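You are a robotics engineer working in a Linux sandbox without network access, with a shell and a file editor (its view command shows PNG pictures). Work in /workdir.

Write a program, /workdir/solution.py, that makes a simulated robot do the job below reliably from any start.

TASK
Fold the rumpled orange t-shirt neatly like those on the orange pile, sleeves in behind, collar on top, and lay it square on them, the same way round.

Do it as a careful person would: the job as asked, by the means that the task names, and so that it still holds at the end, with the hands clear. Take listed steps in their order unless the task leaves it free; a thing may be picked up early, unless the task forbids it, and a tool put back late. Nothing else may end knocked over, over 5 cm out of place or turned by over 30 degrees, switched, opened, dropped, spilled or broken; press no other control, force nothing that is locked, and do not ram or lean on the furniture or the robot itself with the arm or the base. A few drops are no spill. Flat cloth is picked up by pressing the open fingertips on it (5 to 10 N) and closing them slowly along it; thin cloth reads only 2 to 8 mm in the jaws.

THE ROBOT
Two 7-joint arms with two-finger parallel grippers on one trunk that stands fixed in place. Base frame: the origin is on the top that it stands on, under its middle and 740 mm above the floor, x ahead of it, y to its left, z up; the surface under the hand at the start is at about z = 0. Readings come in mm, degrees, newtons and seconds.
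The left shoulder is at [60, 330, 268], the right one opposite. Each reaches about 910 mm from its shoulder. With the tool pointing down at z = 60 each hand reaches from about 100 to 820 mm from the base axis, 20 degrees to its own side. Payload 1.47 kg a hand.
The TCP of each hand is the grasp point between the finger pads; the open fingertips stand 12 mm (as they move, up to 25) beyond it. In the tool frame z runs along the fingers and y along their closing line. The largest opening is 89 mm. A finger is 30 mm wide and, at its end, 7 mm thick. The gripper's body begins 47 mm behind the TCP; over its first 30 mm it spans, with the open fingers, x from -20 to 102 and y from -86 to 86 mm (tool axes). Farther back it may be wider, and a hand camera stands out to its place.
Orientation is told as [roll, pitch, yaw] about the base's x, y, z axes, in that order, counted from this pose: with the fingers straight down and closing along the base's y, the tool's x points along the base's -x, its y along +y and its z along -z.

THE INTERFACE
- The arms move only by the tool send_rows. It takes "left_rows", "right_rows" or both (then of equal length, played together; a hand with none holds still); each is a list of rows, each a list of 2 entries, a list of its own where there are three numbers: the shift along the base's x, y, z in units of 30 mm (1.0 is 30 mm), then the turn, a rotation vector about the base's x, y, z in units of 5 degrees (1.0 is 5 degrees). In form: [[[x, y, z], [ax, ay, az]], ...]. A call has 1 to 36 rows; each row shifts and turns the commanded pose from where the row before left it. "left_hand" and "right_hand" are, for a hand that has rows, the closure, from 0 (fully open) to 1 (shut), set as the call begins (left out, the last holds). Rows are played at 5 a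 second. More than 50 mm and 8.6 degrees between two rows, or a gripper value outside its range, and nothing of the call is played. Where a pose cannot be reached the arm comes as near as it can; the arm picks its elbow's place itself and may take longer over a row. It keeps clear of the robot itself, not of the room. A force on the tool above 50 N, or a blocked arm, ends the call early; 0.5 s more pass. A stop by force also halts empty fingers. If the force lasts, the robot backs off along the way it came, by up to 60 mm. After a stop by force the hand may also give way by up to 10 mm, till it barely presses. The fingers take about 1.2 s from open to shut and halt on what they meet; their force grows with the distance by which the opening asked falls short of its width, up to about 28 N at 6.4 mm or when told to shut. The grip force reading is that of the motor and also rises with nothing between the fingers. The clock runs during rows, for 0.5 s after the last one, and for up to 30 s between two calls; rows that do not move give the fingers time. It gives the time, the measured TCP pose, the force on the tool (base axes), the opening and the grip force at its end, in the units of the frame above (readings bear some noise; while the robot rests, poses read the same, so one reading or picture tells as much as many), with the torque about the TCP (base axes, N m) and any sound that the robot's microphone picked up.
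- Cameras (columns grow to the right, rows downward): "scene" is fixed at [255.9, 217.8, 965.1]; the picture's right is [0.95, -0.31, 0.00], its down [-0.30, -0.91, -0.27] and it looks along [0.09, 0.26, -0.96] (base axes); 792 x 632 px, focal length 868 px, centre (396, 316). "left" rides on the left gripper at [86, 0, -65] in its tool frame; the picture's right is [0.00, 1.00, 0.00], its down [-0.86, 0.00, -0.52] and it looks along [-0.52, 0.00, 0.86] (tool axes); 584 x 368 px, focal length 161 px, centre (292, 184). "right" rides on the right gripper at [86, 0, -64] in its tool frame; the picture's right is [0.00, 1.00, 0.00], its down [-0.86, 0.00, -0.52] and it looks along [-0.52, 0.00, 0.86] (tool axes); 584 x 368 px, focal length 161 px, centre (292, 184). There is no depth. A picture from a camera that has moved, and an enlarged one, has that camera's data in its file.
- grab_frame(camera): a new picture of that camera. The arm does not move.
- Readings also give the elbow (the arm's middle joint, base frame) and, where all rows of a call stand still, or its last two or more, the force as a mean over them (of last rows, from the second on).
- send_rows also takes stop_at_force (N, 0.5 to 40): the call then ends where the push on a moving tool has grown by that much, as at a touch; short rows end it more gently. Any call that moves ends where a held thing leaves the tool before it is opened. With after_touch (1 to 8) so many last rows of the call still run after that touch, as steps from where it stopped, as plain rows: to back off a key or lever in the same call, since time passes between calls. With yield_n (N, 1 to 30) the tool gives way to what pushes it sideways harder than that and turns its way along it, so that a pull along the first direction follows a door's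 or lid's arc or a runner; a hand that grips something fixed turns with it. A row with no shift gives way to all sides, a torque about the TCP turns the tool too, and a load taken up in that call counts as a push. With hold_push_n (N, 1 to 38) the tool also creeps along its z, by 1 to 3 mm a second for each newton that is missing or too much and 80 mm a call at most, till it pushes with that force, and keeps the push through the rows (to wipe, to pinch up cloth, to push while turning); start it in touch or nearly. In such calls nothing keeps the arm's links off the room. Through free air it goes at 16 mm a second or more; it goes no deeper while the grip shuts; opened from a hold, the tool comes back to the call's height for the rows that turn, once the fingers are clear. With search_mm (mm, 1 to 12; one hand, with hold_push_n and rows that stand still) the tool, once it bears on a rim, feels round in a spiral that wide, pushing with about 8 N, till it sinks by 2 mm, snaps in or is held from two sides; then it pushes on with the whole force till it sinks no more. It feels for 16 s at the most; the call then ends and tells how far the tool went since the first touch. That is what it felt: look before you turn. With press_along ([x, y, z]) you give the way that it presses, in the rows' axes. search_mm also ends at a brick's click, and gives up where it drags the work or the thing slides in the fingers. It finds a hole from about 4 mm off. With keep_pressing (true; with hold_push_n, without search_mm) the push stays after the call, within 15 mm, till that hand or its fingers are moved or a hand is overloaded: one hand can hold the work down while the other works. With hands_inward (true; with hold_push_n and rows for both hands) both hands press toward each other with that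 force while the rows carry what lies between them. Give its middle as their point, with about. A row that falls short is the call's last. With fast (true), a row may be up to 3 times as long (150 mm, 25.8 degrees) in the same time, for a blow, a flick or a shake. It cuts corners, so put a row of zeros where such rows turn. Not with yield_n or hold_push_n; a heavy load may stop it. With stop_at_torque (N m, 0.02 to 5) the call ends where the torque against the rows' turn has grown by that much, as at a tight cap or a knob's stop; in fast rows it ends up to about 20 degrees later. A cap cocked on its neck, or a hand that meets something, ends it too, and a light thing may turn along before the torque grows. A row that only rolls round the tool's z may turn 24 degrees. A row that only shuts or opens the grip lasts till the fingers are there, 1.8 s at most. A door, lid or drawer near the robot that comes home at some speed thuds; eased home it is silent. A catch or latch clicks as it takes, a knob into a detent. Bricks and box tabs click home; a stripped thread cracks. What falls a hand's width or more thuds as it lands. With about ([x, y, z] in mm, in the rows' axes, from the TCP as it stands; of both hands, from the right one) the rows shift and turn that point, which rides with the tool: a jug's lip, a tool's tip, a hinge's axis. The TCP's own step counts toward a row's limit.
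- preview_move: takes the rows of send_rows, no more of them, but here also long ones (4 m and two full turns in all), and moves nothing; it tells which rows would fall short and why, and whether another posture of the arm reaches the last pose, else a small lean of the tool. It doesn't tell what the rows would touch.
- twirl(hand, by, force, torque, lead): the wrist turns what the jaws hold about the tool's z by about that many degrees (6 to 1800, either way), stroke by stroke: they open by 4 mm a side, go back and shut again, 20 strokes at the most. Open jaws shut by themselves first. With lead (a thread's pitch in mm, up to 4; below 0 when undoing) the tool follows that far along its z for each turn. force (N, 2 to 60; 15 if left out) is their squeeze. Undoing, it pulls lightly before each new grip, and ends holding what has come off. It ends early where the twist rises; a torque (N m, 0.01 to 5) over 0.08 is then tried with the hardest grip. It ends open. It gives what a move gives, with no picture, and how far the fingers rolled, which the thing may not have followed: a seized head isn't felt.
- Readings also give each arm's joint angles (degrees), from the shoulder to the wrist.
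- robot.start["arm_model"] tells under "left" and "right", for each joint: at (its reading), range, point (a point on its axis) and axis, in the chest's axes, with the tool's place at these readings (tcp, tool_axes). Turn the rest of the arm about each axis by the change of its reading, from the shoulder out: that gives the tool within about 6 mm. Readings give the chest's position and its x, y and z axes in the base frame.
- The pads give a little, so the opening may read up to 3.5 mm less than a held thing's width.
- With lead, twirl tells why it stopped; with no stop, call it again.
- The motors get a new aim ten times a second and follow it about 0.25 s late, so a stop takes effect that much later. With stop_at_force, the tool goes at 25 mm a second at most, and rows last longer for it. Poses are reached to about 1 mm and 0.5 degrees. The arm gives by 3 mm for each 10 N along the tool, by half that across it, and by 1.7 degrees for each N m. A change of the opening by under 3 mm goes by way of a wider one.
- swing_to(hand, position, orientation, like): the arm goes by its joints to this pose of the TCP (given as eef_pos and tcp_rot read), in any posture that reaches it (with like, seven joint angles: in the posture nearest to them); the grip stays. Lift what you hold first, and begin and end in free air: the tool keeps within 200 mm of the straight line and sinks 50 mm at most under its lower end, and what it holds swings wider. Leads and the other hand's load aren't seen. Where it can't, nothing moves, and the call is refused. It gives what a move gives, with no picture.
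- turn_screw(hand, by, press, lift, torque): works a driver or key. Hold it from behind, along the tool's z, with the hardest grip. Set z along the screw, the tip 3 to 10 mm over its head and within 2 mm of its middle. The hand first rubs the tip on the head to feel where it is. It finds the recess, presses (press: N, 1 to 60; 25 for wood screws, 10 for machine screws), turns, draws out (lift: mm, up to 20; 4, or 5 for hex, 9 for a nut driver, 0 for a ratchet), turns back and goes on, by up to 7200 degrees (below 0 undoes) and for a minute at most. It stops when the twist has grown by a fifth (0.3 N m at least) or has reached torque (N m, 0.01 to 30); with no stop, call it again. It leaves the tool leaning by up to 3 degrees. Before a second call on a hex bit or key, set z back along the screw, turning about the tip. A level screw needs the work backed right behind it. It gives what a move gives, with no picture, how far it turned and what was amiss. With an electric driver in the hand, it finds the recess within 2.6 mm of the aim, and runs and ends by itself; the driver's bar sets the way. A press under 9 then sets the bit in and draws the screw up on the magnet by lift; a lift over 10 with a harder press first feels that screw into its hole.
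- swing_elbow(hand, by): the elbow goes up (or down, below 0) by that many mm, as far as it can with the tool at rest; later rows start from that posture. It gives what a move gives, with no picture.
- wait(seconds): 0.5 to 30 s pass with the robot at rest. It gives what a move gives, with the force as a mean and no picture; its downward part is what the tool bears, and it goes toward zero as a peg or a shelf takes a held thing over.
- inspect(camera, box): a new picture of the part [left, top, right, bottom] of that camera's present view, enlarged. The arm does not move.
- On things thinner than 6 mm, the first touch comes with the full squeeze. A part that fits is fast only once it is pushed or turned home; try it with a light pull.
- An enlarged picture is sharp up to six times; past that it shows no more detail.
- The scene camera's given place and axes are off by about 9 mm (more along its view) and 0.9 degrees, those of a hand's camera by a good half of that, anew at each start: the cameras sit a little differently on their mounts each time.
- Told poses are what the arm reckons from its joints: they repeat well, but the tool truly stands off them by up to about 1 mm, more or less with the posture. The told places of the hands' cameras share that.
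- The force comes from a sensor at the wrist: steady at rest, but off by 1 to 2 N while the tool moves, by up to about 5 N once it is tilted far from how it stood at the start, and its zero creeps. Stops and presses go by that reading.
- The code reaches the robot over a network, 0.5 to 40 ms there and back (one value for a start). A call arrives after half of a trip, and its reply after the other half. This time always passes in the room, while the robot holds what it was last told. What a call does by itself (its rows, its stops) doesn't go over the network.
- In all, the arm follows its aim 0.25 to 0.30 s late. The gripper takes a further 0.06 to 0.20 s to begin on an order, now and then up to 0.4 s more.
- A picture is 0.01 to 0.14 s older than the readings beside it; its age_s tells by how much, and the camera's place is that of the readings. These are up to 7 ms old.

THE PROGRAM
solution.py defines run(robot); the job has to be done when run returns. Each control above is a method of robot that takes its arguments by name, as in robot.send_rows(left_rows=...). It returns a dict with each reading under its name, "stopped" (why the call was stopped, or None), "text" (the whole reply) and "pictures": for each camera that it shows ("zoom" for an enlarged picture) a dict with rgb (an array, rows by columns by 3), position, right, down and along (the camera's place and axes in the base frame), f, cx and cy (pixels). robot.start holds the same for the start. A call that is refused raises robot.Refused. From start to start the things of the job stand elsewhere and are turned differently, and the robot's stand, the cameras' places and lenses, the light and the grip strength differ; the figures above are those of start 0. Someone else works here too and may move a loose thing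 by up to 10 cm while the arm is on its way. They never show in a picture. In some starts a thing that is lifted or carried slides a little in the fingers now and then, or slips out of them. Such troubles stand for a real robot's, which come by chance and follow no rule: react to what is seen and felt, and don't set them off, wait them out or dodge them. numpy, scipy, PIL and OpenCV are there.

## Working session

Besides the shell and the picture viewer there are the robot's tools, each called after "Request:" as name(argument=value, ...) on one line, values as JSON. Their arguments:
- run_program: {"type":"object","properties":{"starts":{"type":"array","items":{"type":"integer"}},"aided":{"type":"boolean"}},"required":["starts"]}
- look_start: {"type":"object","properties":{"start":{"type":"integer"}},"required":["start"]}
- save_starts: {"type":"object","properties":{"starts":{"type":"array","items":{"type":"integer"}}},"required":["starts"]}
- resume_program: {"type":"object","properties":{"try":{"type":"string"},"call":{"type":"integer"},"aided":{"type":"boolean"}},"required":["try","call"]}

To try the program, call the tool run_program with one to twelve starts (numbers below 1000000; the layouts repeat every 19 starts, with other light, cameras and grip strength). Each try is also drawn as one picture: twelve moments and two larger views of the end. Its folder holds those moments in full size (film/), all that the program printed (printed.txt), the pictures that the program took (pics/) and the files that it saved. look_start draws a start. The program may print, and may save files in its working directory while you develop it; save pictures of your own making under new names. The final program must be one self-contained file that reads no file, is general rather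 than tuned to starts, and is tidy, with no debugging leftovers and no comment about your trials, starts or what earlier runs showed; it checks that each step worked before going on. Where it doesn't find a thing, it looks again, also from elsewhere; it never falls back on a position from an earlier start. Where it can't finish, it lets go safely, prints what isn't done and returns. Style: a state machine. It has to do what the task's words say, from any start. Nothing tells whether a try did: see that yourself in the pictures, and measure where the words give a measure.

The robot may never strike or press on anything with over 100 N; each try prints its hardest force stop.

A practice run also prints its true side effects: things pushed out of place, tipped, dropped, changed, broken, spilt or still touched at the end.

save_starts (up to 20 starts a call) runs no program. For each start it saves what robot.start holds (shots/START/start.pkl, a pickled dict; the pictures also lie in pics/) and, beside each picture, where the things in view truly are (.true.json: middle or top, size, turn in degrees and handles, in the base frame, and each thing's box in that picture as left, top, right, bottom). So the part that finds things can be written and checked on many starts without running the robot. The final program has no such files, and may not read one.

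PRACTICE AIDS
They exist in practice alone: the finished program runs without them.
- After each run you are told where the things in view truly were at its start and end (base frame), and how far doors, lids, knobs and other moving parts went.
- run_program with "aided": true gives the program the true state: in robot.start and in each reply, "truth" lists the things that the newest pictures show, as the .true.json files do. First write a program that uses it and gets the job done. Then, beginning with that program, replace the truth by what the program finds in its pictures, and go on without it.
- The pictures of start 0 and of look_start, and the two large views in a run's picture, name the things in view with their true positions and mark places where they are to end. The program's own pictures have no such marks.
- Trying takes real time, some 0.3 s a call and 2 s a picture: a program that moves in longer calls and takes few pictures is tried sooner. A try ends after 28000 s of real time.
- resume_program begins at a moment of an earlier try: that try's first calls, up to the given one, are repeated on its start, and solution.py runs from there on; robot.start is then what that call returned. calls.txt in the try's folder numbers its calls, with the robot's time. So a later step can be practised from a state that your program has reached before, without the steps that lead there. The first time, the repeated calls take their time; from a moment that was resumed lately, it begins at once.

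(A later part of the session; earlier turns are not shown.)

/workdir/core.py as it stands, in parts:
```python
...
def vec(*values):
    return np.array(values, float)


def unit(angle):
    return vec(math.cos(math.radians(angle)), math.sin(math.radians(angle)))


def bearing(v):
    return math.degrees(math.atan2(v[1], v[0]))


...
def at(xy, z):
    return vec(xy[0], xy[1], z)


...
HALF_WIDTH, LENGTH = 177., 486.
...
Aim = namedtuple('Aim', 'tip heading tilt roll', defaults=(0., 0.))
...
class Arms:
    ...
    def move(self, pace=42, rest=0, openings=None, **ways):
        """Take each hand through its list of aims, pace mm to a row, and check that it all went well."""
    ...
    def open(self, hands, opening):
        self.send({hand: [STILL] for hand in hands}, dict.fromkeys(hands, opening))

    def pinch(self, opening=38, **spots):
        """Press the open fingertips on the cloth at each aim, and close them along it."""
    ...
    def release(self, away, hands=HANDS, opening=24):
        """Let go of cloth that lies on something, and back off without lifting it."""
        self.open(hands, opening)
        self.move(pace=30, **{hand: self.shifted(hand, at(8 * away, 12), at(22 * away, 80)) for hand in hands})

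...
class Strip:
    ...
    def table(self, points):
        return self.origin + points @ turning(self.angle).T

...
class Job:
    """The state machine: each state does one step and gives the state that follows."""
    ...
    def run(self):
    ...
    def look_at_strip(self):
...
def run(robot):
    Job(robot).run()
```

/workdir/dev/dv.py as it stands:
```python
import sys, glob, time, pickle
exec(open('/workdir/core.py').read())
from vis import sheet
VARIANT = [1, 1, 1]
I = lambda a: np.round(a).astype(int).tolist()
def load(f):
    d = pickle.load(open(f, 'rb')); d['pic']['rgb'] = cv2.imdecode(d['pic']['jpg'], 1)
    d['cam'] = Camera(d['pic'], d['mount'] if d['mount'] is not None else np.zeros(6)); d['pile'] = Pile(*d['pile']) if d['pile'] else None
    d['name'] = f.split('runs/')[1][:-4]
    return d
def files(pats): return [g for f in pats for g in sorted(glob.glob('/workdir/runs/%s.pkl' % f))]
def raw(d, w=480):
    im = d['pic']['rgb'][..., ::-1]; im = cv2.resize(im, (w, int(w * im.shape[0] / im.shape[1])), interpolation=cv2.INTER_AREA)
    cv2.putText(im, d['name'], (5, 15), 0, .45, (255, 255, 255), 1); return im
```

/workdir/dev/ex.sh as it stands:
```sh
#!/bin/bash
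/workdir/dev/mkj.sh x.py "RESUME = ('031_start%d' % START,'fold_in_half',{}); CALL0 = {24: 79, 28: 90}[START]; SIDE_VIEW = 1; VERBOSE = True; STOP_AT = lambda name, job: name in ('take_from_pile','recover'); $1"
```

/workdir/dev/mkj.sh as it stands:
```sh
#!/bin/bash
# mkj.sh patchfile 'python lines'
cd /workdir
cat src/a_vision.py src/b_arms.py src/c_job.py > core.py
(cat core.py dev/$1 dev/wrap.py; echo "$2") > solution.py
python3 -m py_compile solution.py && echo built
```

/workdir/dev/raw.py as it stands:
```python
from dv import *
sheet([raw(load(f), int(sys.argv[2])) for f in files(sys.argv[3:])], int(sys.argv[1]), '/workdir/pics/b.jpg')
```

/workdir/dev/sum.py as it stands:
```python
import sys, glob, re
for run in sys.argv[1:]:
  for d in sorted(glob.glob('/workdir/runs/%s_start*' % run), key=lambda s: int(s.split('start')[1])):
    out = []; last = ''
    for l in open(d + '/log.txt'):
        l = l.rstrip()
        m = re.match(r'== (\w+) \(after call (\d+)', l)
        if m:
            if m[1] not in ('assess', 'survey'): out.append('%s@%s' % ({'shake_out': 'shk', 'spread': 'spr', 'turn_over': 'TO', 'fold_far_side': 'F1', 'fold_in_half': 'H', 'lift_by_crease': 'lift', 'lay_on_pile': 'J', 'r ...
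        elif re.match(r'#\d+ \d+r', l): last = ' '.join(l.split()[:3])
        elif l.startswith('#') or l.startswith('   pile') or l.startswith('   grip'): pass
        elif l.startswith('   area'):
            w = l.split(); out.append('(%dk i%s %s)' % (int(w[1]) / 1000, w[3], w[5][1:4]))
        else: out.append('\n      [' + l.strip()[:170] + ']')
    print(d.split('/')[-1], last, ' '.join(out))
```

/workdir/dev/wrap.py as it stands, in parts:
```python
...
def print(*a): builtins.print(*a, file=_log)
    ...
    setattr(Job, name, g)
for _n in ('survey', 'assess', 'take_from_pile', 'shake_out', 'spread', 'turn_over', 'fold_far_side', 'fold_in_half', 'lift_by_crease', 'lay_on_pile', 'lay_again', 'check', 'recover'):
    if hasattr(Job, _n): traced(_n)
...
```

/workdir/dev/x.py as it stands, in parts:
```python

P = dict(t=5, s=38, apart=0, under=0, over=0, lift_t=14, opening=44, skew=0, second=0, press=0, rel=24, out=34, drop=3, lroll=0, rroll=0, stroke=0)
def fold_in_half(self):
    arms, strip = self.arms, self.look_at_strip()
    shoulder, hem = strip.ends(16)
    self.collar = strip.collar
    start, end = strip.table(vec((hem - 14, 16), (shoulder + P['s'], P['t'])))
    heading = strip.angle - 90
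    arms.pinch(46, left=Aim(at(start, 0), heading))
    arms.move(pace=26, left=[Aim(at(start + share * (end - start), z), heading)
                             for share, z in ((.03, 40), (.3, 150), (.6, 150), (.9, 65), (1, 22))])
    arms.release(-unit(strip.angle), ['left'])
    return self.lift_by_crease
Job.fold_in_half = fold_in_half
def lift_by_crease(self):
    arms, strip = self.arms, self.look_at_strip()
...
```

View /workdir/pics/b.jpg

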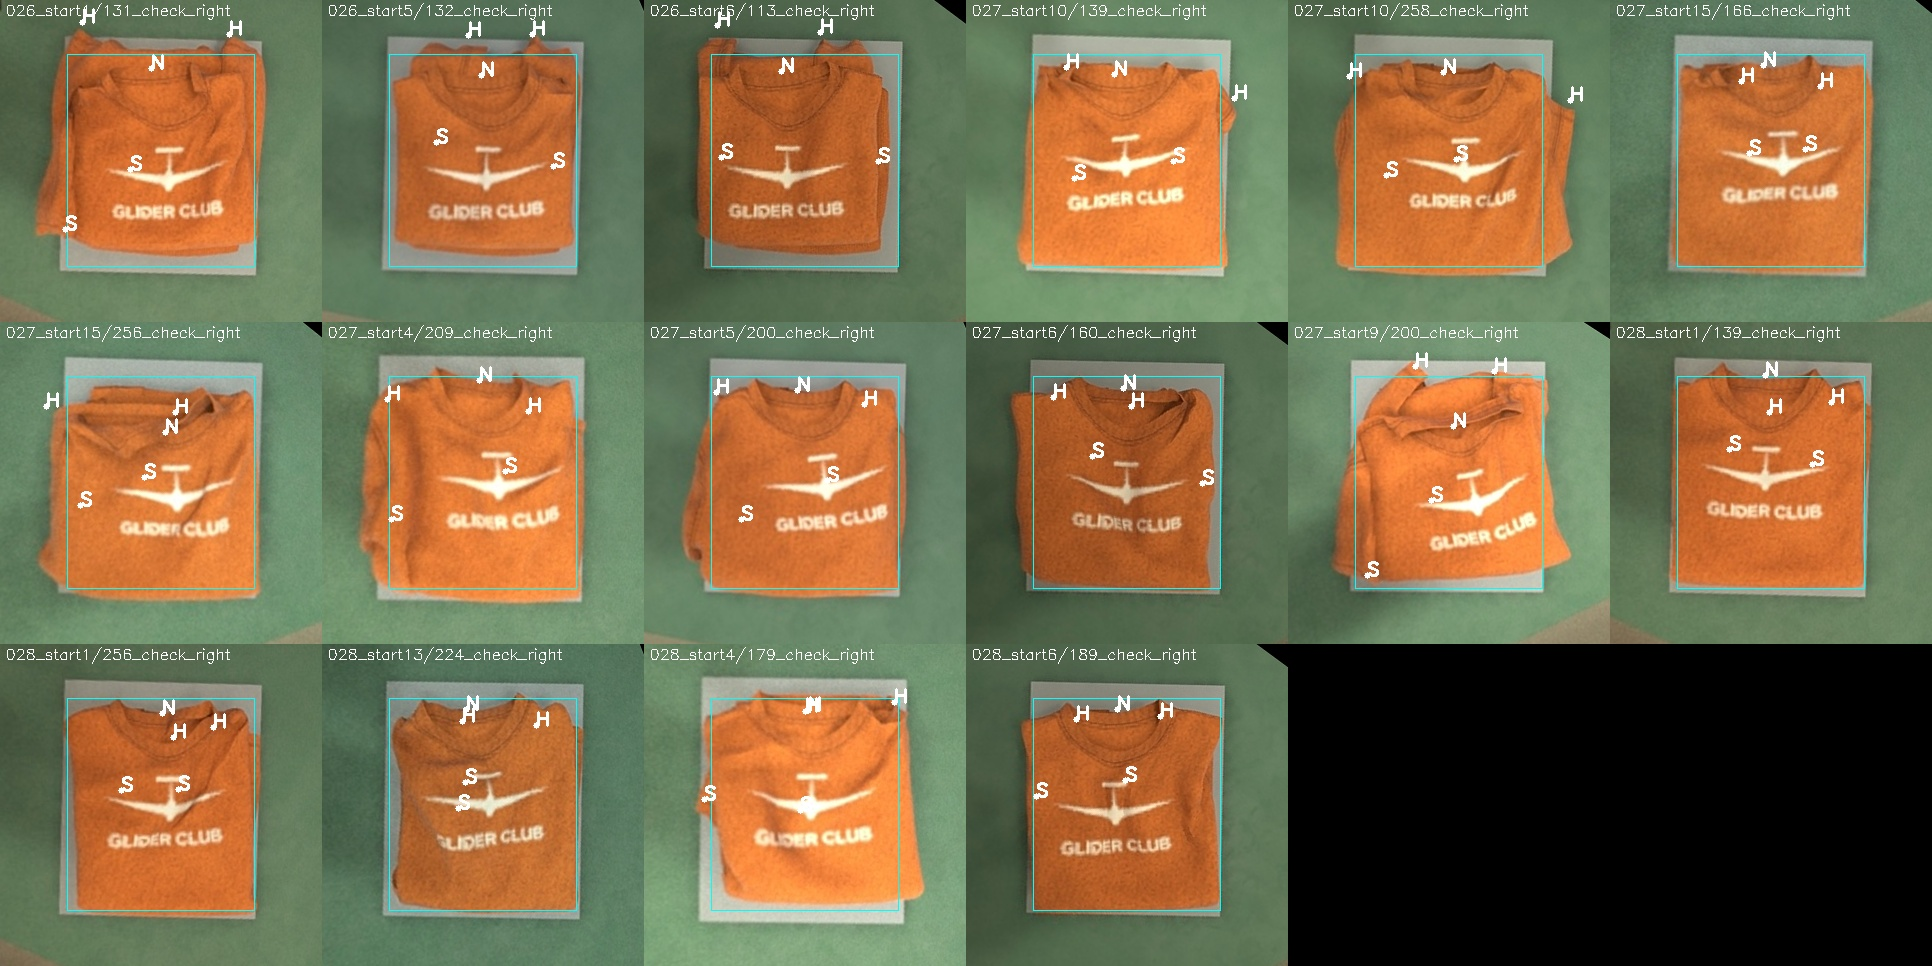

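```bash
cd /workdir/dev; python3 sum.py 028 | cut -c1-260 | grep -v '^ *\[!' | head -150
```

```text
028_start0 #219 3898r 545.0s (29k i190 .00) shk@29 shk@40 spr@47 (104k i1276 .94) shk@58 spr@66 (65k i869 .00) shk@79 spr@89 (112k i1408 .90) shk@100 spr@113 (123k i0 .94) shk@124 spr@134 (93k i0 .95) TO@145 (83k i0 .84) shk@157 spr@164 (88k i0 .90) shk@175 sp
      [stopping] 
      [The shirt lies folded on the pile.]
028_start1 #264 3825r 608.9s (30k i231 .00) shk@29 shk@40 spr@47 (65k i0 .00) shk@58 spr@65 (115k i1542 .95) TO@76 (135k i0 .93) TO@87 (161k i2916 .97) F1@99 fold_near_side@107 
      [strip angle 93.4 wav 1.7 collar 108.1 miss 2.3 len 494 widths [333, 361, 293, 290, 288, 285]] J@116 
      [strip angle 93.3 wav 2.1 collar 114.2 miss 2.3 len 487 widths [226, 215, 213, 211, 215, 212]] check@134 
      [score 0.96 shift [-23.  -5.] turn -1.5 body [104. 110.] reach [109. 116.] ends [132. 119.]] 
      [PASSED] take_from_pile@144 shk@146 shk@165 spr@172 (90k i1172 .92) TO@183 (142k i0 .92) TO@194 (151k i0 .95) TO@205 (157k i2416 .98) F1@216 fold_near_side@224 
      [strip angle 93.5 wav 1.8 collar 104.0 miss 2.3 len 488 widths [311, 355, 286, 285, 288, 290]] J@233 
      [strip angle 94.3 wav 2.8 collar 110.3 miss 2.5 len 481 widths [217, 214, 210, 206, 199, 193]] check@251 
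      [score 0.89 shift [-16.  -2.] turn 3.0 body [ 89. 110.] reach [108. 117.] ends [119. 127.]] 
      [check: something sticks out] take_from_pile@263 
      [stopping] 
      [The shirt lies folded on the pile.]
028_start2 #223 3775r 532.0s (30k i242 .00) shk@29 shk@40 spr@47 (104k i614 .94) shk@58 spr@66 (51k i73 .00) shk@77 spr@87 (140k i0 .97) shk@98 spr@107 (93k i0 .93) TO@118 (160k i2895 .96) F1@129 fold_near_side@137 
      [strip angle 89.7 wav 1.2 collar 116.0 miss 2.0 len 488 widths [311, 366, 303, 291, 290, 291]] 
      [fold_near_side: the right hand fell short: stopped in row 15 (left hand): the arm was blocked (arm near the other arm); the commanded pose is now the measured one] rec@141 (145k i0 .97) TO@146 (161k i2738 .98) F1@157 fold_near_side@165 
      [strip angle 88.9 wav 1.6 collar 112.0 miss 2.7 len 484 widths [303, 354, 294, 289, 287, 287]] J@174 
      [strip angle 89.7 wav 2.0 collar 122.0 miss 2.6 len 478 widths [222, 215, 209, 211, 210, 207]] 
      [Folding again: a shoulder is not folded square.] F1@177 fold_near_side@185 
      [strip angle 87.7 wav 0.9 collar 108.1 miss 2.6 len 488 widths [316, 364, 295, 297, 298, 298]] J@194 
      [strip angle 88.0 wav 2.5 collar 120.1 miss 2.1 len 479 widths [222, 212, 209, 209, 208, 208]] 
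      [lay_on_pile: a shoulder is not folded square] rec@197 (98k i0 .95) shk@202 spr@209 (106k i0 .96) shk@222 
      [stopping] 
      [The shirt lies folded on the pile.]
028_start4 #232 3845r 553.9s (30k i189 .00) shk@31 shk@42 spr@49 (97k i1877 .92) shk@64 spr@72 (54k i307 .00) shk@85 shk@97 spr@104 (115k i3062 .97) TO@115 (148k i0 .98) TO@126 (153k i2361 .97) F1@138 fold_near_side@147 
      [strip angle 88.5 wav 0.9 collar 115.9 miss 2.8 len 487 widths [321, 357, 281, 280, 280, 282]] J@157 
      [strip angle 88.5 wav 0.9 collar 119.9 miss 2.8 len 480 widths [221, 214, 208, 205, 197, 195]] check@174 
      [score 0.90 shift [-20.  -2.] turn 1.5 body [ 88. 119.] reach [116. 139.] ends [125. 110.]] 
      [check: it lies off the pile and it is too wide and something sticks out] take_from_pile@188 shk@190 shk@209 spr@216 (111k i0 .94) TO@231 
      [stopping] 
      [The shirt lies folded on the pile.]
028_start5 #227 3883r 558.7s (30k i322 .00) shk@31 shk@42 spr@49 (101k i1317 .93) shk@60 spr@68 (52k i469 .00) shk@79 
      [shake_out: the cloth slipped from the left hand] rec@84 (41k i1678 .00) shk@89 shk@101 spr@108 (120k i2778 .94) TO@119 (134k i0 .95) TO@130 
      [turn_over: the right hand fell short: None] rec@135 
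      [stopping] 
      [The shirt lies folded on the pile.]
028_start6 #194 2919r 425.7s (31k i197 .00) shk@33 shk@44 spr@51 (108k i1383 .94) shk@62 spr@69 (95k i0 .93) TO@80 (170k i0 .96) TO@91 (162k i2164 .96) F1@104 fold_near_side@112 
      [strip angle 94.1 wav 1.7 collar 120.4 miss 2.7 len 498 widths [307, 367, 303, 292, 293, 293]] J@123 
      [strip angle 95.1 wav 2.5 collar 124.3 miss 2.9 len 494 widths [229, 219, 213, 211, 205, 200]] 
      [Folding again: a shoulder is not folded square.] F1@126 fold_near_side@134 
      [strip angle 92.0 wav 2.2 collar 112.1 miss 2.3 len 502 widths [326, 379, 307, 295, 300, 304]] J@143 
      [strip angle 92.1 wav 1.2 collar 120.1 miss 2.3 len 493 widths [239, 221, 209, 209, 206, 204]] 
      [Folding again: the strip is too wide, too narrow or lopsided.] F1@146 fold_near_side@154 
      [strip angle 93.0 wav 2.0 collar 112.1 miss 1.8 len 500 widths [340, 376, 307, 297, 300, 303]] J@163 
      [strip angle 93.2 wav 1.0 collar 116.1 miss 2.0 len 492 widths [224, 210, 204, 196, 201, 207]] check@180 
      [score 0.97 shift [-9. -8.] turn 3.0 body [103. 102.] reach [115. 113.] ends [120. 124.]] 
      [PASSED] 
      [The shirt lies folded on the pile.]
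028_start9 #214 3839r 537.6s (29k i238 .00) shk@29 shk@40 spr@47 (108k i994 .95) shk@58 spr@66 (50k i103 .00) shk@77 shk@89 spr@96 (95k i843 .88) shk@107 shk@123 spr@130 (83k i101 .90) shk@141 spr@155 (105k i3161 .88) shk@166 spr@173 (75k i261 .86) TO@184 (129
      [stopping] 
      [The shirt lies folded on the pile.]
028_start12 #224 3674r 526.8s (30k i153 .00) shk@31 shk@44 shk@55 spr@62 (122k i0 .93) TO@73 (134k i657 .96) TO@84 (155k i0 .97) TO@95 (156k i2110 .97) F1@106 fold_near_side@114 
      [strip angle 89.8 wav 1.2 collar 116.0 miss 3.1 len 496 widths [287, 351, 294, 280, 282, 284]] J@123 
      [strip angle 89.9 wav 1.8 collar 106.0 miss 3.3 len 488 widths [222, 208, 201, 201, 198, 189]] 
      [Folding again: a shoulder is not folded square.] F1@126 fold_near_side@134 
      [strip angle 89.2 wav 1.7 collar 101.9 miss 3.2 len 498 widths [297, 360, 293, 283, 289, 293]] J@143 
      [strip angle 89.2 wav 2.2 collar 119.9 miss 3.3 len 487 widths [223, 210, 205, 204, 206, 208]] 
      [Folding again: a shoulder is not folded square.] F1@146 fold_near_side@154 
      [strip angle 88.1 wav 2.1 collar 111.8 miss 3.3 len 495 widths [296, 361, 294, 289, 290, 290]] J@163 
      [strip angle 88.0 wav 2.4 collar 103.8 miss 3.4 len 486 widths [221, 209, 201, 193, 197, 199]] 
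      [lay_on_pile: a shoulder is not folded square] rec@166 (95k i0 .94) shk@171 spr@181 (99k i0 .95) shk@193 spr@201 (98k i1372 .92) TO@212 (148k i0 .97) TO@223 
      [stopping] 
      [The shirt lies folded on the pile.]
028_start13 #236 3579r 548.0s (29k i205 .00) shk@31 shk@42 spr@49 (96k i235 .92) shk@60 spr@68 (124k i0 .95) TO@79 (148k i2189 .97) F1@90 fold_near_side@98 
      [strip angle 89.7 wav 1.6 collar 100.0 miss 3.0 len 485 widths [294, 352, 282, 282, 285, 292]] 
      [fold_near_side: the right hand fell short: stopped in row 1 (right hand): the arm was blocked (arm near the robot's body); the commanded pose is now the measured one] rec@105 (136k i0 .96) TO@110 (150k i2332 .97) F1@121 fold_near_side@129 
      [strip angle 98.4 wav 3.7 collar 114.8 miss 3.0 len 486 widths [290, 348, 293, 284, 286, 289]] 
      [fold_near_side: the right hand fell short: stopped in row 3 (left hand): the arm was blocked (arm near the other arm); the commanded pose is now the measured one] rec@136 (137k i0 .95) shk@141 spr@148 (102k i0 .95) TO@159 (152k i2516 .96) F1@170 fold_ne
      [strip angle 96.1 wav 2.4 collar 116.8 miss 3.4 len 479 widths [293, 342, 283, 285, 287, 286]] J@187 
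      [strip angle 96.6 wav 3.4 collar 122.8 miss 3.2 len 475 widths [214, 200, 196, 196, 197, 193]] 
      [Folding again: a shoulder is not folded square.] F1@190 fold_near_side@198 
      [strip angle 94.8 wav 1.7 collar 108.2 miss 2.5 len 478 widths [314, 349, 285, 286, 288, 290]] J@207 
      [strip angle 95.1 wav 1.2 collar 114.1 miss 2.3 len 475 widths [213, 203, 200, 199, 207, 209]] check@221 
      [score 0.92 shift [-20.  -4.] turn 6.0 body [ 89. 112.] reach [102. 115.] ends [128. 122.]] 
      [check: something sticks out] take_from_pile@235 
      [stopping] 
      [The shirt lies folded on the pile.]
028_start16 #221 3697r 540.6s (31k i288 .00) shk@29 shk@40 shk@51 spr@58 (92k i0 .94) TO@69 (154k i0 .95) TO@80 (152k i2811 .95) F1@91 fold_near_side@99 
      [strip angle 89.1 wav 22.6 collar 120.0 miss 3.1 len 485 widths [276, 350, 298, 268, 266, 245]] 
      [fold_near_side: the shirt does not lie straight] rec@102 (131k i0 .96) shk@107 spr@114 (96k i0 .92) TO@125 (152k i2697 .97) F1@136 fold_near_side@144 
      [strip angle 88.6 wav 1.1 collar 111.9 miss 2.6 len 492 widths [314, 360, 295, 292, 296, 303]] 
      [fold_near_side: the hem does not lie spread and free] rec@147 (146k i0 .97) shk@152 spr@159 (90k i0 .93) TO@170 (106k i0 .81) shk@181 spr@190 (118k i0 .95) shk@201 spr@209 (109k i0 .96) shk@220 
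      [stopping] 
      [The shirt lies folded on the pile.]
028_start17 #237 3742r 558.9s (31k i211 .00) shk@30 shk@43 spr@50 (102k i182 .94) shk@61 spr@68 (129k i0 .94) shk@79 spr@86 (121k i1429 .94) shk@97 spr@107 (107k i0 .94) TO@118 (157k i1976 .97) F1@129 fold_near_side@137 
      [strip angle 89.3 wav 1.0 collar 107.9 miss 2.6 len 498 widths [306, 366, 299, 285, 287, 289]] J@146 
      [strip angle 88.8 wav 1.1 collar 116.0 miss 2.5 len 489 widths [227, 211, 208, 203, 197, 192]] 
      [Folding again: a shoulder is not folded square.] F1@149 fold_near_side@157 
      [strip angle 89.0 wav 1.8 collar 107.9 miss 3.1 len 498 widths [306, 368, 301, 285, 288, 286]] J@166 
      [strip angle 88.3 wav 1.2 collar 109.9 miss 3.1 len 491 widths [227, 214, 209, 209, 208, 209]] 
      [Folding again: a shoulder is not folded square.] F1@169 fold_near_side@177 
      [strip angle 88.5 wav 1.5 collar 111.9 miss 2.0 len 495 widths [318, 372, 302, 290, 292, 292]] J@186 
      [strip angle 87.7 wav 0.7 collar 118.1 miss 2.4 len 484 widths [228, 213, 203, 196, 197, 194]] 
      [Folding again: a shoulder is not folded square.] F1@189 fold_near_side@199 
      [strip angle 98.4 wav 1.9 collar 106.3 miss 1.8 len 495 widths [330, 370, 299, 297, 298, 298]] J@208 
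      [strip angle 97.9 wav 1.0 collar 118.1 miss 2.1 len 487 widths [229, 217, 205, 190, 188, 189]] 
      [Folding again: a shoulder is not folded square.] F1@211 fold_near_side@219 
      [strip angle 99.7 wav 2.4 collar 106.0 miss 1.9 len 499 widths [330, 372, 300, 297, 299, 301]] J@228 
      [strip angle 99.6 wav 1.3 collar 116.5 miss 2.1 len 489 widths [231, 223, 214, 204, 191, 190]] 
      [lay_on_pile: the strip is too wide, too narrow or lopsided] rec@231 (99k i0 .92) shk@236 
      [stopping] 
      [The shirt lies folded on the pile.]
028_start18 #313 4365r 720.4s (30k i222 .00) shk@29 shk@40 spr@47 (81k i717 .86) shk@58 spr@66 (82k i773 .88) TO@77 (137k i0 .95) TO@90 (152k i2021 .96) TO@101 (157k i0 .97) TO@112 (155k i2019 .97) F1@123 fold_near_side@131 
      [strip angle 93.5 wav 2.2 collar 102.1 miss 3.4 len 489 widths [306, 356, 287, 282, 284, 281]] J@140 
      [strip angle 94.3 wav 1.9 collar 106.6 miss 3.2 len 487 widths [218, 208, 205, 206, 206, 200]] 
      [Folding again: a shoulder is not folded square.] F1@143 fold_near_side@151 
      [strip angle 92.2 wav 1.3 collar 106.2 miss 2.8 len 494 widths [312, 362, 290, 285, 285, 285]] J@160 
      [strip angle 93.1 wav 1.0 collar 118.3 miss 3.1 len 487 widths [214, 200, 200, 199, 197, 195]] 
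      [lay_on_pile: a shoulder is not folded square] rec@163 (95k i0 .93) shk@168 spr@175 (66k i0 .00) shk@186 spr@194 (96k i0 .93) TO@205 (153k i2611 .97) F1@216 fold_near_side@224 
      [strip angle 94.3 wav 3.5 collar 110.4 miss 3.2 len 486 widths [305, 357, 293, 290, 289, 288]] J@233 
      [strip angle 94.4 wav 4.0 collar 128.2 miss 3.1 len 479 widths [219, 208, 207, 199, 197, 195]] 
      [Folding again: the strip is too wide, too narrow or lopsided.] F1@236 fold_near_side@244 
      [strip angle 92.4 wav 1.4 collar 112.1 miss 2.5 len 486 widths [320, 364, 293, 292, 293, 294]] J@253 
      [strip angle 93.1 wav 1.5 collar 126.1 miss 2.6 len 483 widths [218, 207, 198, 191, 199, 198]] 
      [Folding again: a shoulder is not folded square.] F1@256 fold_near_side@264 
      [strip angle 93.0 wav 1.5 collar 116.1 miss 2.3 len 489 widths [329, 367, 296, 296, 298, 297]] J@273 
      [strip angle 92.9 wav 1.2 collar 124.0 miss 2.3 len 481 widths [232, 221, 213, 208, 195, 194]] 
      [Folding again: the strip is too wide, too narrow or lopsided.] F1@276 fold_near_side@284 
      [strip angle 93.0 wav 1.5 collar 120.1 miss 2.0 len 491 widths [336, 374, 302, 301, 300, 298]] J@293 
      [strip angle 93.2 wav 0.7 collar 128.0 miss 2.0 len 481 widths [234, 225, 216, 209, 199, 200]] 
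      [Folding again: the strip is too wide, too narrow or lopsided.] F1@296 fold_near_side@304 
      [strip angle 92.5 wav 1.3 collar 122.1 miss 2.1 len 490 widths [341, 379, 306, 307, 304, 300]] 
      [fold_near_side: the collar would not be in the middle] rec@307 (152k i0 .98) shk@312 
      [stopping] 
      [The shirt lies folded on the pile.]
```

```bash
cd /workdir/dev; python3 raw.py 6 320 '028*/*lay_on_pile_left*'; sed -n '/^FOLD_LINE/,/^MOST/p;/def fold_far_side/,/def fold_near_side/p' ../runs/028_start1/solution.py
```

```text
FOLD_LINE = vec((122, 43), (117, LENGTH - 18))      # where the shirt is pinched to fold a side
CREASE = FOLD_LINE - ((22, 5), (17, 0))             # and where that side then bends
SLEEVE_LANDING = vec(116, 110)                      # where the near cuff is put, in the axes of the strip
MOST_TURNS, MOST_PLACINGS, MOST_STEPS = 4, 7, 220
    def fold_far_side(self):
        """Turned over along its fold line, the shirt lands face down with that side on its back."""
        self.turn_by(self.grip, vec((90, 36), (-90, 36), (-250, 118), (-HALF_WIDTH, LENGTH - 21)))
        return self.fold_near_side

    def look_at_strip(self):
        shirt = self.look()
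        if shirt is None or len(shirt.ink) > 400:
            raise Setback('the shirt does not lie face down')
        strip = Strip(shirt, self.axis)
        self.axis = strip.angle
        if strip.waviness > 9 or strip.collar_miss > 4.5 or not 460 < strip.length < 515:
            raise Setback('the shirt does not lie straight')
        return shirt, strip

    def hang_again(self, strip, reason):
        """Undo a poor second fold: the strip is to hang from its far fold once more."""
        self.turns += 1
        self.grip = self.cleared(Grip(*strip.table(vec((strip.top_at(12) + 17, 12), (strip.length - 20, 12))), *CREASE))
        if self.grip is None or self.turns > MOST_TURNS + 2:
            raise Setback(reason)
        print(f'Folding again: {reason}.')
        return self.fold_far_side

    def fold_near_side(self):
```

View /workdir/pics/b.jpg

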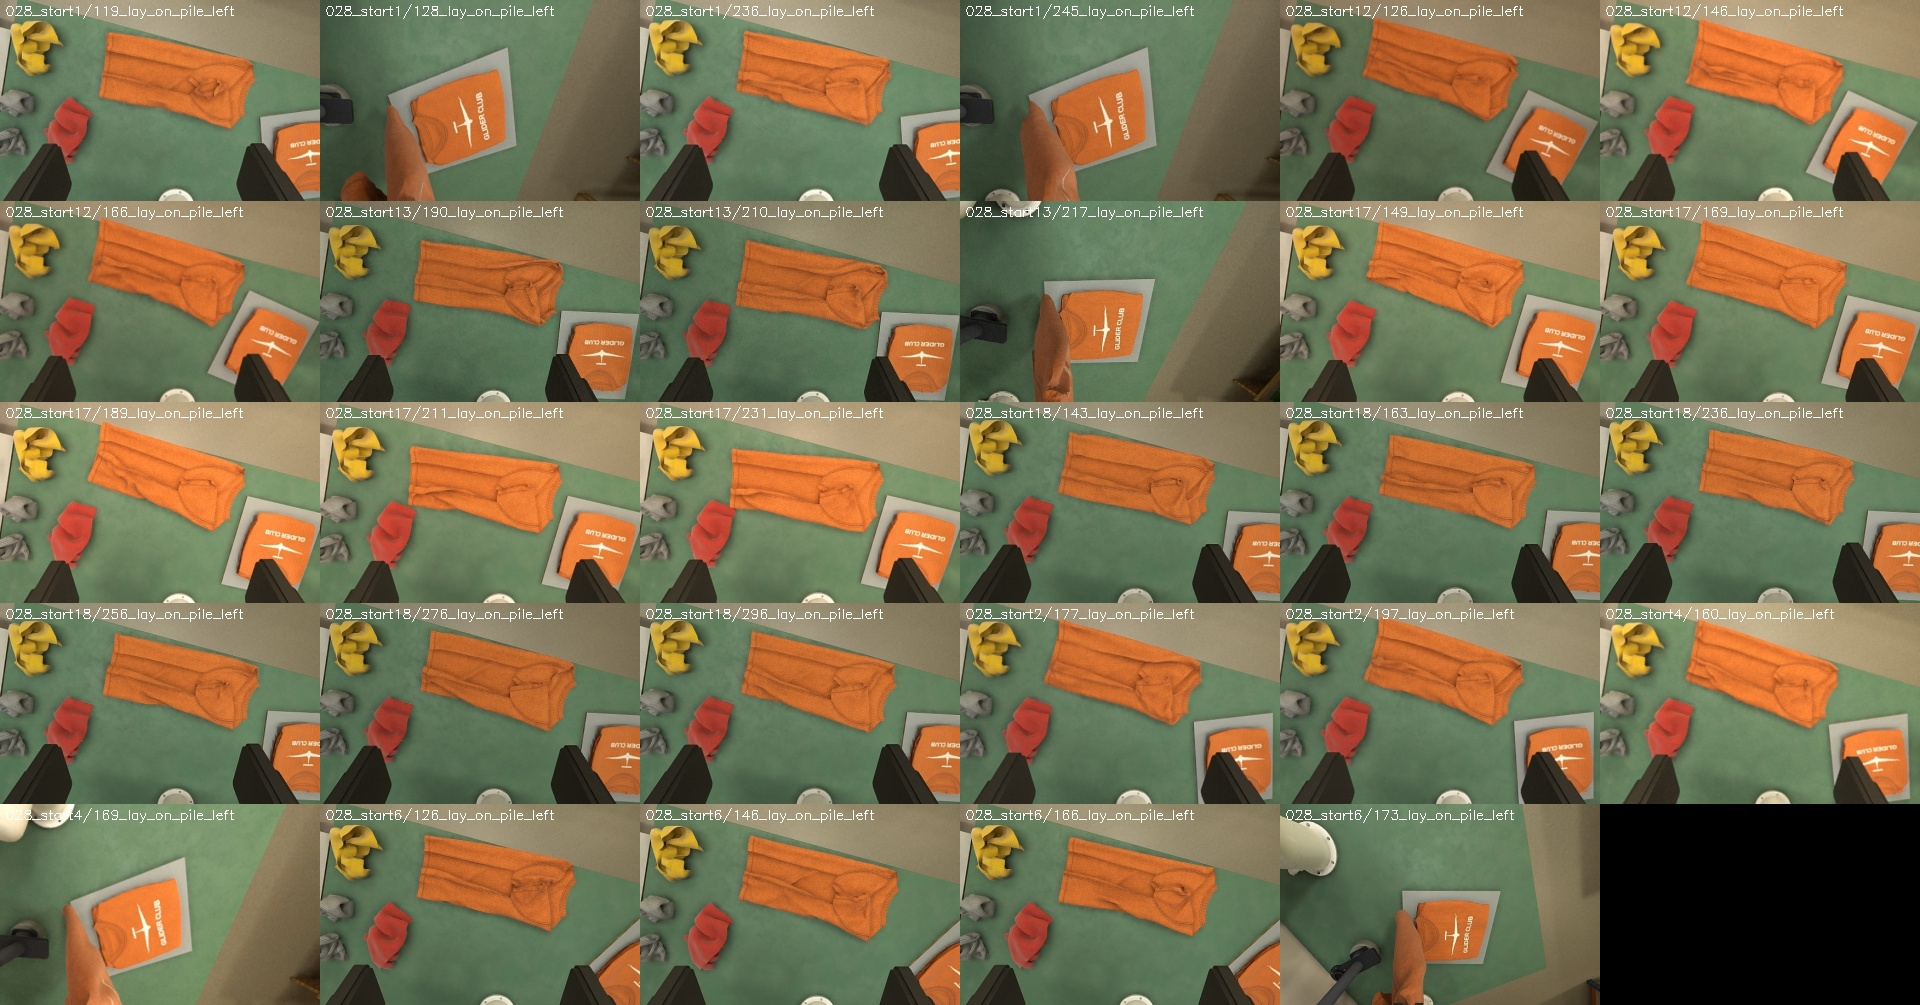

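```bash
cd /workdir; for n in $(ls runs | cut -d_ -f1 | sort -u); do d=$(ls -d runs/${n}_* | head -1); echo "$n ($(ls -d runs/${n}_* | wc -l)): $(grep -hoE '^== [a-z_0-9]+' runs/${n}_*/log.txt 2>/dev/null | sort -u | cut -c4- | tr '\n' ' ')"; done; head -30 dev/t3mock.py; head -20 dev/f2.py; cat dev/mj2.py dev/mock.py
```

```text
002 (1): 
003 (1): 
004 (2): 
005 (2): 
006 (4): 
007 (3): 
008 (1): 
009 (1): 
010 (1): 
011 (1): 
012 (1): 
013 (1): 
014 (1): 
015 (1): 
016 (1): 
017 (1): 
018 (1): 
019 (1): 
020 (1): 
021 (1): 
022 (1): 
023 (3): assess recover shake_out survey 
024 (4): assess shake_out survey 
025 (8): assess recover shake_out spread survey turn_over 
026 (12): assess check fold_far_side fold_near_side lay_on_pile recover shake_out spread survey turn_over 
027 (12): assess check fold_far_side fold_near_side lay_on_pile recover shake_out spread survey take_from_pile turn_over 
028 (12): assess check fold_far_side fold_near_side lay_on_pile recover shake_out spread survey take_from_pile turn_over 
029 (1): check fold_in_half lay_on_pile take_from_pile 
030 (1): check fold_in_half lay_on_pile take_from_pile 
031 (11): assess check fold_far_side fold_in_half lay_on_pile lift_by_crease recover shake_out spread survey turn_over 
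032 (1): check fold_in_half lay_on_pile lift_by_crease 
033 (1): check fold_in_half lay_on_pile lift_by_crease take_from_pile 
034 (1): check fold_in_half lay_on_pile lift_by_crease take_from_pile 
from mock import *
def run_t3(k, verbose=False):
    m, job = mock_job(k, False)
    job.cam = old('020_start2/012_flapB'); job.withdraw()
    job.look_at_strip = lambda: (lambda sh: (sh, Strip(sh, 97)))(job.look())
    m.worst = {}; f = m.send_rows
    def g(**kw):
        keep = m.worst; m.worst = {}; r = f(**kw)
        if verbose: print('    ', I(m.p['left']), I(m.p['right']), I(job.arms.aim('left')[1:]), m.worst)
        for kk, v in keep.items(): m.note(kk, v)
        return r
    m.send_rows = g
    job.lay_on_pile(); print(k, I(job.pile.centre), job.pile.angle, m.worst)
if len(sys.argv) > 1: run_t3(int(sys.argv[1]), True)
else:
    for k in range(19): run_t3(k)
from ov import *
import re
for f in files(sys.argv[1:]):
    d=load(f); j,v=job_of(d); st=Strip(j.shirt,d['axis']); sh=j.shirt
    L=open(f.rsplit('/',1)[0]+'/log.txt').read(); t=L[L.index('picture '+d['name'].split('/')[1]):][:3000]
    if 'lay_on_pile' not in t.split('== ')[1][:20]: continue
    cuff = sh.corner(st.table(vec(SLEEVE_TIP[1], st.collar + SLEEVE_TIP[0])), unit(st.angle + 105))
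    corner = sh.corner(st.table(vec(st.length, st.collar + HALF_WIDTH)), unit(st.angle + 45))
    R=[(I(st.local(vec(*eval(m[1])[:2]))),I(st.local(vec(*eval(m[2])[:2])))) for m in re.finditer(r'L (\[.*?\]) F.*?R (\[.*?\]) F',t.split('== ')[0])]
    m=re.findall(r'strip angle.*(collar \S+).*(widths .*)',t)
    print(d['name'][:16],'cuff',I(st.local(cuff)),'corner',I(st.local(corner)),'pinch LR',R[-4],'land LR',R[-2],m[0][0],*m[1])
from mock import *
import mock, dv, warnings
from ov import *
dA = load('/workdir/runs/030_start1/110_fold_in_half_left.pkl'); dB = load('/workdir/runs/030_start1/119_lay_on_pile_left.pkl')
def shirt_of(d):
    m, job = mock_job(1); job.cam = d['cam']; job.pile = d['pile']; return job.look()
A, B = shirt_of(dA), shirt_of(dB)
def moved(sh, dx):
    import copy; s = copy.copy(sh); return s
SA, SB = Strip(A, 92), Strip(B, 93)
SA.origin = SA.origin - (25, 0); SB.origin = SB.origin - (25, 0)
def trial(k, shift=(0, 0), verbose=False, turn=0):
    m, job = mock_job(k, verbose); job.pile = job.pile._replace(centre=job.pile.centre + shift, angle=job.pile.angle + turn)
    out = []
    for name, st in (('fold_in_half', SA), ('lift_by_crease', SB), ('lay_on_pile', SB)):
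        job.look_at_strip = lambda: (job.withdraw(), st)[1]
        m.worst = {}; getattr(job, name)(); out.append(dict(m.worst))
    m.worst = {}; job.faults = lambda c: []; job.cam = None; job.check(); out.append(dict(m.worst))
    return job, out
if __name__ == '__main__':
    for S in (SA, SB): print(S.angle, S.waviness, S.collar, S.collar_miss, S.ends(14), S.width(400, 470))
    for k in range(19):
        job, out = trial(k)
        print(k, I(job.pile.centre), job.pile.angle, out[2], 'check', {k: out[3].get(k) for k in ('gap', 'post', 'swings')})
    print(out)
from dv import *
import json
class Mock:
    class Refused(Exception): pass
    def __init__(s, k):
        s.start = pickle.load(open('/workdir/shots/%d/start.pkl' % k, 'rb'))
        s.L = {h: Linkage(s.start['arm_model'][h], s.start['chest position'], 90) for h in HANDS}
        s.q = {h: np.array(s.start[h + '_joint angles']) for h in HANDS}
        s.p = {h: vec(*s.start[h + '_eef_pos']) for h in HANDS}
        s.R = {h: Rotation.from_euler('xyz', s.start[h + '_tcp_rot'], degrees=True) for h in HANDS}
        s.w = dict.fromkeys(HANDS, 89.); s.t = 0; s.verbose = True; s.worst = {}
    def note(s, k, v): s.worst[k] = min(s.worst.get(k, 1e9), round(float(v)))
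    def reply(s, stop=None):
        r = {'stopped': stop, 'clock': s.t}
        for h in HANDS:
            r.update({h + '_eef_pos': s.p[h].tolist(), h + '_tcp_rot': s.R[h].as_euler('xyz', degrees=True).tolist(), h + '_gripper_width': s.w[h], h + '_joint angles': s.q[h].tolist()})
        return r
    def links(s, h):
        P = s.L[h].posed(s.q[h])[1]; R = s.R[h].as_matrix() * (-1, 1, -1); p = s.p[h]
        seg = [(SHOULDER[h] - (0, 0, 268), P[1], 50), (P[1], P[3], 50), (P[3], P[5], 42), (P[5], p - 247 * R[:, 2], 42), (p - 247 * R[:, 2], p - 90 * R[:, 2], 45), (p + R @ vec(86, 0, -65), p + R @ vec(70, 0, -90), 22), (p, p - 60 * R[:, 2], 22)]
        return np.vstack([np.c_[np.linspace(a, b, 12), [r] * 12] for a, b, r in seg])
    def send_rows(s, **kw):
        hs = [h for h in HANDS if h + '_rows' in kw]; n = len(kw[hs[0] + '_rows']); assert 1 <= n <= 36
        if 'stop_at_force' in kw: n = min(n, 4)
        for i in range(n):
            for h in hs:
                row = kw[h + '_rows'][i]; assert np.linalg.norm(row[0]) * 30 <= 50 and np.linalg.norm(row[1]) * 5 <= 8.6
                for _ in range(2):
                    half = np.array(row) / 2; s.q[h] = s.q[h] + s.L[h].step(s.q[h] + s.L[h].step(s.q[h], half) / 2, half)
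                s.p[h] = s.p[h] + np.array(row[0]) * 30; s.R[h] = Rotation.from_rotvec(np.array(row[1]) * 5, degrees=True) * s.R[h]
                P = s.L[h].posed(s.q[h])[1]
                s.note(h[0] + 'ex', P[3][0]); s.note(h[0] + 'reach', 648 - dist(P[1], P[5])); s.note(h[0] + 'j7', 175 - abs(s.q[h][6])); s.note(h[0] + 'j6', 178 - s.q[h][5])
            a, b = s.links('left'), s.links('right')
            s.note('gap', (np.linalg.norm(a[:, None, :3] - b[None, :, :3], axis=2) - a[:, None, 3] - b[None, :, 3]).min())
            s.note('post', min((np.hypot(*c[12:, :2].T) - c[12:, 3] - 45).min() for c in (a, b)))
        for h in hs:
            if h + '_hand' in kw: s.w[h] = max(6, 89 * (1 - kw[h + '_hand']))
        s.t += n / 5 + .5
        if s.verbose: print('   %5.1f' % s.t, n, *['%s %s e%s w%s' % (h[0], I(s.p[h]), I(s.L[h].posed(s.q[h])[1][3]), I(s.L[h].posed(s.q[h])[1][5])) for h in hs])
        return s.reply()
    def swing_elbow(s, hand, by):
        L = s.L[hand]; s.note('swings', s.worst.get('swings', 0) - 1)
        for _ in range(60):
            axes, P = L.posed(s.q[hand]); J = np.vstack([np.cross(axes, P[7] - P[:7]).T / 1000, axes.T]); nul = np.linalg.svd(J)[2][-1]
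            z = [L.posed(s.q[hand] + d * nul)[1][3][2] for d in (-1.5, 0, 1.5)]
            if np.argmax(z) == 1: break
            s.q[hand] = s.q[hand] + 1.5 * (np.argmax(z) - 1) * nul
        s.t += 1.2
        return s.reply()
def true_pile(k):
    tr = json.load(open(glob.glob('/workdir/shots/%d/pics/*right.true.json' % k)[0]))['things']
    T = max((t for t in tr if t['name'].startswith('folded')), key=lambda t: t['centre'][2])
    return Pile(vec(*T['centre'][:2]) - (0, 4), T['yaw'] - 91, 221, 196, 50, np.zeros((1, 2)))
def mock_job(k, verbose=False):
    m = Mock(k); m.verbose = verbose; job = Job(m); job.table_edge = 600; job.pile = true_pile(k); job.follow_pile = lambda hand: True
    job.arms.picture = lambda hand, points=None: job.cam
    return m, job
def old(f): return Camera(pickle.load(open(glob.glob('/workdir/runs/%s.pkl' % f)[0], 'rb'))['pic'])
if __name__ == '__main__':
    for k in map(int, sys.argv[1:]):
        m, job = mock_job(k, len(sys.argv) == 2); print('layout', k, I(job.pile.centre), job.pile.angle)
        for pic, state in (('009_start2/005_diag', 'assess'), ('007_start1/008_laid2', None), ('017_start2/017_flat', None if 0 else 'assess'), ('017_start2/017_flat', None), ('018_start2/012_flat', 'fold_near_side'), ('020_start2/012_flapB', 'lay_on_pile')):
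            job.cam = old(pic); st = getattr(job, state) if state else nxt
            if state in ('fold_near_side', 'lay_on_pile'):
                job.look_at_strip = lambda: (lambda sh: (sh, Strip(sh, 97)))(job.look())
            m.worst = {}
            try:
                nxt = st()
                if nxt.__name__ == 'spread': print('  ', st.__name__, m.worst); m.worst = {}; st = nxt; nxt = st()
            except Setback as e: print('   SETBACK', e); job.put_down()
            print('  ', st.__name__, '->', nxt.__name__, m.worst, '%.0fs' % m.t, job.axis)
```

```bash
cd /workdir/dev; python3 tip.py 4 -30,330,-30,380,.8 '*/*lift_by_crease_left' 
```

```text
(no output)
```

View /workdir/pics/b.jpg

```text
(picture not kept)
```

```bash
cd /workdir/dev; python3 - <<'EOF'
s=open('x.py').read()
s=s.replace("""    arms.move(pace=26, left=[Aim(at(start + share * (end - start), z), heading)
                             for share, z in ((.03, 40), (.3, 150), (.6, 150), (.9, 65), (1, 22))])
    arms.release(-unit(strip.angle), ['left'])
    return self.lift_by_crease
Job.fold_in_half = fold_in_half
""","""    arms.move(pace=26, left=[Aim(at(start + share * (end - start), z), heading, 0, share * P['hroll'])
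                             for share, z in ((.03, 40), (.3, 150), (.6, 150), (.9, 65), (1, 22))])
    arms.release(-unit(strip.angle), ['left'])
    return self.fold_corner if P['second'] else self.lift_by_crease
Job.fold_in_half = fold_in_half
def fold_corner(self):
    arms, strip = self.arms, self.look_at_strip()
    along, across = strip.outline.T
    near = strip.outline[(across > 60) & (across < 160)]
    tip = near[np.argmax(near @ unit(-20))]
    print('   corner', tip)
    start, end = strip.table(vec(tip - 17 * unit(-20), (P['cs'], self.collar + HALF_WIDTH - P['ct'])))
    heading = strip.angle - 20
    arms.pinch(36, left=Aim(at(start, 0), heading))
    arms.move(pace=26, left=[Aim(at(start + share * (end - start), z), heading - 40 * share)
                             for share, z in ((.03, 40), (.25, 120), (.6, 130), (.9, 65), (1, 22))])
    arms.release(unit(bearing(end - start)), ['left'])
    return self.lift_by_crease
Job.fold_corner = fold_corner
""").replace("stroke=0)","stroke=0, hroll=0, cs=62, ct=32)")
open('x.py','w').write(s)
s=open('wrap.py').read()
s=s.replace("'fold_in_half', 'lift_by_crease'","'fold_in_half', 'fold_corner', 'lift_by_crease'")
open('wrap.py','w').write(s)
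EOF
./ex.sh "P.update(t=10, apart=5, over=18, under=4, second=1, hroll=30); OVER = ((0, 135), (50, 85), (88, 30))"
```

```text
built
```

Request:
resume_program(try="031_start24", call=79, aided=true)

```text
start 24: the program ran to its end; ended at 219 s after 24 calls; force stops 0; side effects: none; picture: runs/035_start24/film.png
truly, at the start (base frame, mm): orange t-shirt middle [392.0, 481.0, 35.0], its own corners (two of the hem, then the upper outer ends) [[397.0, 562.0, 2.0], [415.0, 486.0, 1.0], [294.0, 464.0, 1.0], [465.0, 542.0, 3.0]], the middle of its top edge [339.0, 390.0, 2.0], 17% lying open; folded orange t-shirt middle [358.0, 83.0, 40.0], turned 101.0 degrees; folded orange t-shirt middle [347.0, 71.0, 19.0], turned 98.0 degrees; shirt board middle [353.0, 80.0, 5.0], turned 99.0 degrees
truly, at the end (base frame, mm): orange t-shirt middle [395.0, 336.0, 17.0], its own corners (two of the hem, then the upper outer ends) [[357.0, 310.0, 49.0], [527.0, 273.0, 12.0], [433.0, 338.0, 10.0], [235.0, 364.0, 5.0]], the middle of its top edge [492.0, 261.0, 2.0], 24% lying open; folded orange t-shirt middle [358.0, 83.0, 40.0], turned 101.0 degrees; folded orange t-shirt middle [347.0, 71.0, 19.0], turned 98.0 degrees; shirt board middle [353.0, 80.0, 5.0], turned 99.0 degrees
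```

```bash
cd /workdir/dev; cat > res.py <<'EOF'
import sys, subprocess, cv2, numpy as np, glob
runs = sys.argv[1:]
rows = []
for r in runs:
    ims = []
    for cmd in (['tip.py', '4', '-30,330,-30,380,.8', r + '*/*lift_by_crease_left'], ['fin.py', '3', '.72', r + '*/*check_right'], ['raw.py', '3', '640', r + '*/*side*']):
        o = subprocess.run(['python3'] + cmd, capture_output=True, text=True)
        if o.returncode: continue
        print(o.stdout, end='')
        im = cv2.imread('/workdir/pics/b.jpg'); keep = im.max((0, 2)) > 20; im = im[:, :np.flatnonzero(keep).max() + 1]
        ims.append(cv2.copyMakeBorder(im[:514], 0, 514 - min(514, im.shape[0]), 0, 0, cv2.BORDER_CONSTANT))
    rows.append(np.hstack(ims))
    for d in glob.glob('/workdir/runs/%s*/log.txt' % r):
        L = open(d).read().split('\n')
        for i, l in enumerate(L):
            if ('hold_push' in l and ' R ' in l) or (l and not l.startswith(('#', '     truth', '=='))): print(l[:170])
W = max(r.shape[1] for r in rows)
cv2.imwrite('/workdir/pics/b.jpg', np.vstack([cv2.copyMakeBorder(r, 0, 0, 0, W - r.shape[1], cv2.BORDER_CONSTANT) for r in rows]))
EOF
python3 res.py 035
```

```text
Traceback (most recent call last):
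  File "/workdir/dev/res.py", line 12, in <module>
    rows.append(np.hstack(ims))
                ~~~~~~~~~^^^^^
ValueError: need at least one array to concatenate
```

View /workdir/pics/b.jpg

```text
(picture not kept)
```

```bash
cd /workdir/dev; cut -c1-200 ../runs/035_start24/log.txt | tail -40; rm -f ../pics/b.jpg; python3 tip.py 2 -30,330,-30,380,.8 '035*/*fold_corner_left' '035*/*recover_left'; ls ../pics/b.jpg
```

```text
#85 26r 190.1s | L [572, 706, 30] F[-0.2, -1.8, 6.9] w6.8 ex277 hold_push_n
     truth [[315, 732, 17], [528, 721, 18], [447, 361, 12], [229, 352, 5]] neck [491, 261, 2] 0.75
#86 60r 195.3s | L [572, 278, 37] F[-0.9, 1.5, 1.8] w5.2 ex240 
     truth [[496, 506, 6], [531, 295, 40], [451, 353, 13], [231, 355, 5]] neck [490, 255, 2] 0.42
#87 67r 196.4s | L [572, 277, 37] F[-0.6, 1.1, 1.4] w24.4 ex240 
     truth [[496, 506, 6], [522, 268, 33], [450, 354, 13], [231, 355, 5]] neck [489, 255, 2] 0.42
#88 74r 197.8s | L [571, 255, 117] F[-0.4, 1.0, 0.7] w24.4 ex211 
     truth [[496, 506, 6], [521, 257, 14], [450, 354, 13], [231, 355, 5]] neck [489, 254, 2] 0.42
== fold_corner (after call 88)
#89 77r 201.0s | L [439, 500, 590] F[0.4, -0.2, -0.3] w88.8 ex32 | R [386, 40, 344] F[0.0, 0.0, -0.3] w88.4 ex101 
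     truth [[496, 506, 6], [521, 257, 14], [450, 354, 13], [231, 355, 5]] neck [489, 254, 2] 0.42
#90 picture 090_fold_corner_right
#91 picture 091_fold_corner_left
   strip angle 89.5 wav 0.8 collar 102.0 miss 2.8 ends [20, 245] widths [307, 359, 287, 187, 0, 0]
   corner [269.61463038 104.52517074]
#92 84r 204.9s | L [490, 492, 32] F[-0.9, 0.0, 2.5] w35.6 ex207 
     truth [[495, 511, 2], [521, 257, 14], [450, 354, 13], [231, 355, 5]] neck [489, 254, 2] 0.42
#93 91r 206.5s | L [490, 492, 31] F[-1.1, -0.2, 5.3] w35.6 ex207 hold_push_n
     truth [[494, 511, 2], [521, 257, 14], [450, 354, 13], [231, 355, 5]] neck [489, 254, 2] 0.42
#94 101r 207.8s | L [491, 492, 31] F[-1.0, 0.2, 6.4] w5.2 ex206 hold_push_n
     truth [[499, 512, 7], [526, 261, 14], [450, 354, 13], [235, 364, 6]] neck [492, 256, 2] 0.41
#95 125r 211.6s | L [350, 300, 44] F[-0.2, 0.8, 2.8] w4.8 ex58 
     truth [[368, 308, 23], [526, 273, 12], [433, 338, 11], [235, 364, 5]] neck [492, 261, 2] 0.23
#96 137r 212.8s | L [349, 300, 43] F[-0.8, 0.4, 1.2] w23.6 ex60 
     truth [[366, 308, 22], [527, 273, 12], [433, 338, 10], [235, 364, 5]] neck [492, 261, 2] 0.23
#97 145r 214.2s | L [337, 282, 123] F[-0.1, 0.2, -0.4] w23.6 ex-28 
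     truth [[357, 310, 49], [527, 273, 12], [433, 338, 10], [235, 364, 5]] neck [492, 261, 2] 0.24
== lift_by_crease (after call 97)
#98 149r 217.4s | L [439, 500, 590] F[0.1, 0.0, -0.4] w88.8 ex29 | R [386, 40, 344] F[-0.1, 0.1, 0.0] w88.4 ex103 
     truth [[357, 310, 49], [527, 273, 12], [433, 338, 10], [235, 364, 5]] neck [492, 261, 2] 0.24
#99 picture 099_lift_by_crease_right
#100 picture 100_lift_by_crease_left
lift_by_crease: there is no long crease to be seen
== recover (after call 100)
stopping
#101 151r 218.6s | L [439, 500, 590] F[0.0, -0.3, -0.2] w88.8 ex28 | R [386, 40, 345] F[-0.1, 0.0, 0.1] w88.4 ex100 
     truth [[357, 310, 49], [527, 273, 12], [433, 338, 10], [235, 364, 5]] neck [492, 261, 2] 0.24
#102 picture 102_recover_right
#103 picture 103_recover_left
The shirt lies folded on the pile.
/workdir/runs/035_start24/103_recover_left.pkl there is no long crease to be seen
../pics/b.jpg
```

```bash
cd /workdir/dev; python3 raw.py 2 700 '035*/*fold_corner_left*' '035*/*recover_left*'
```

```text
(no output)
```

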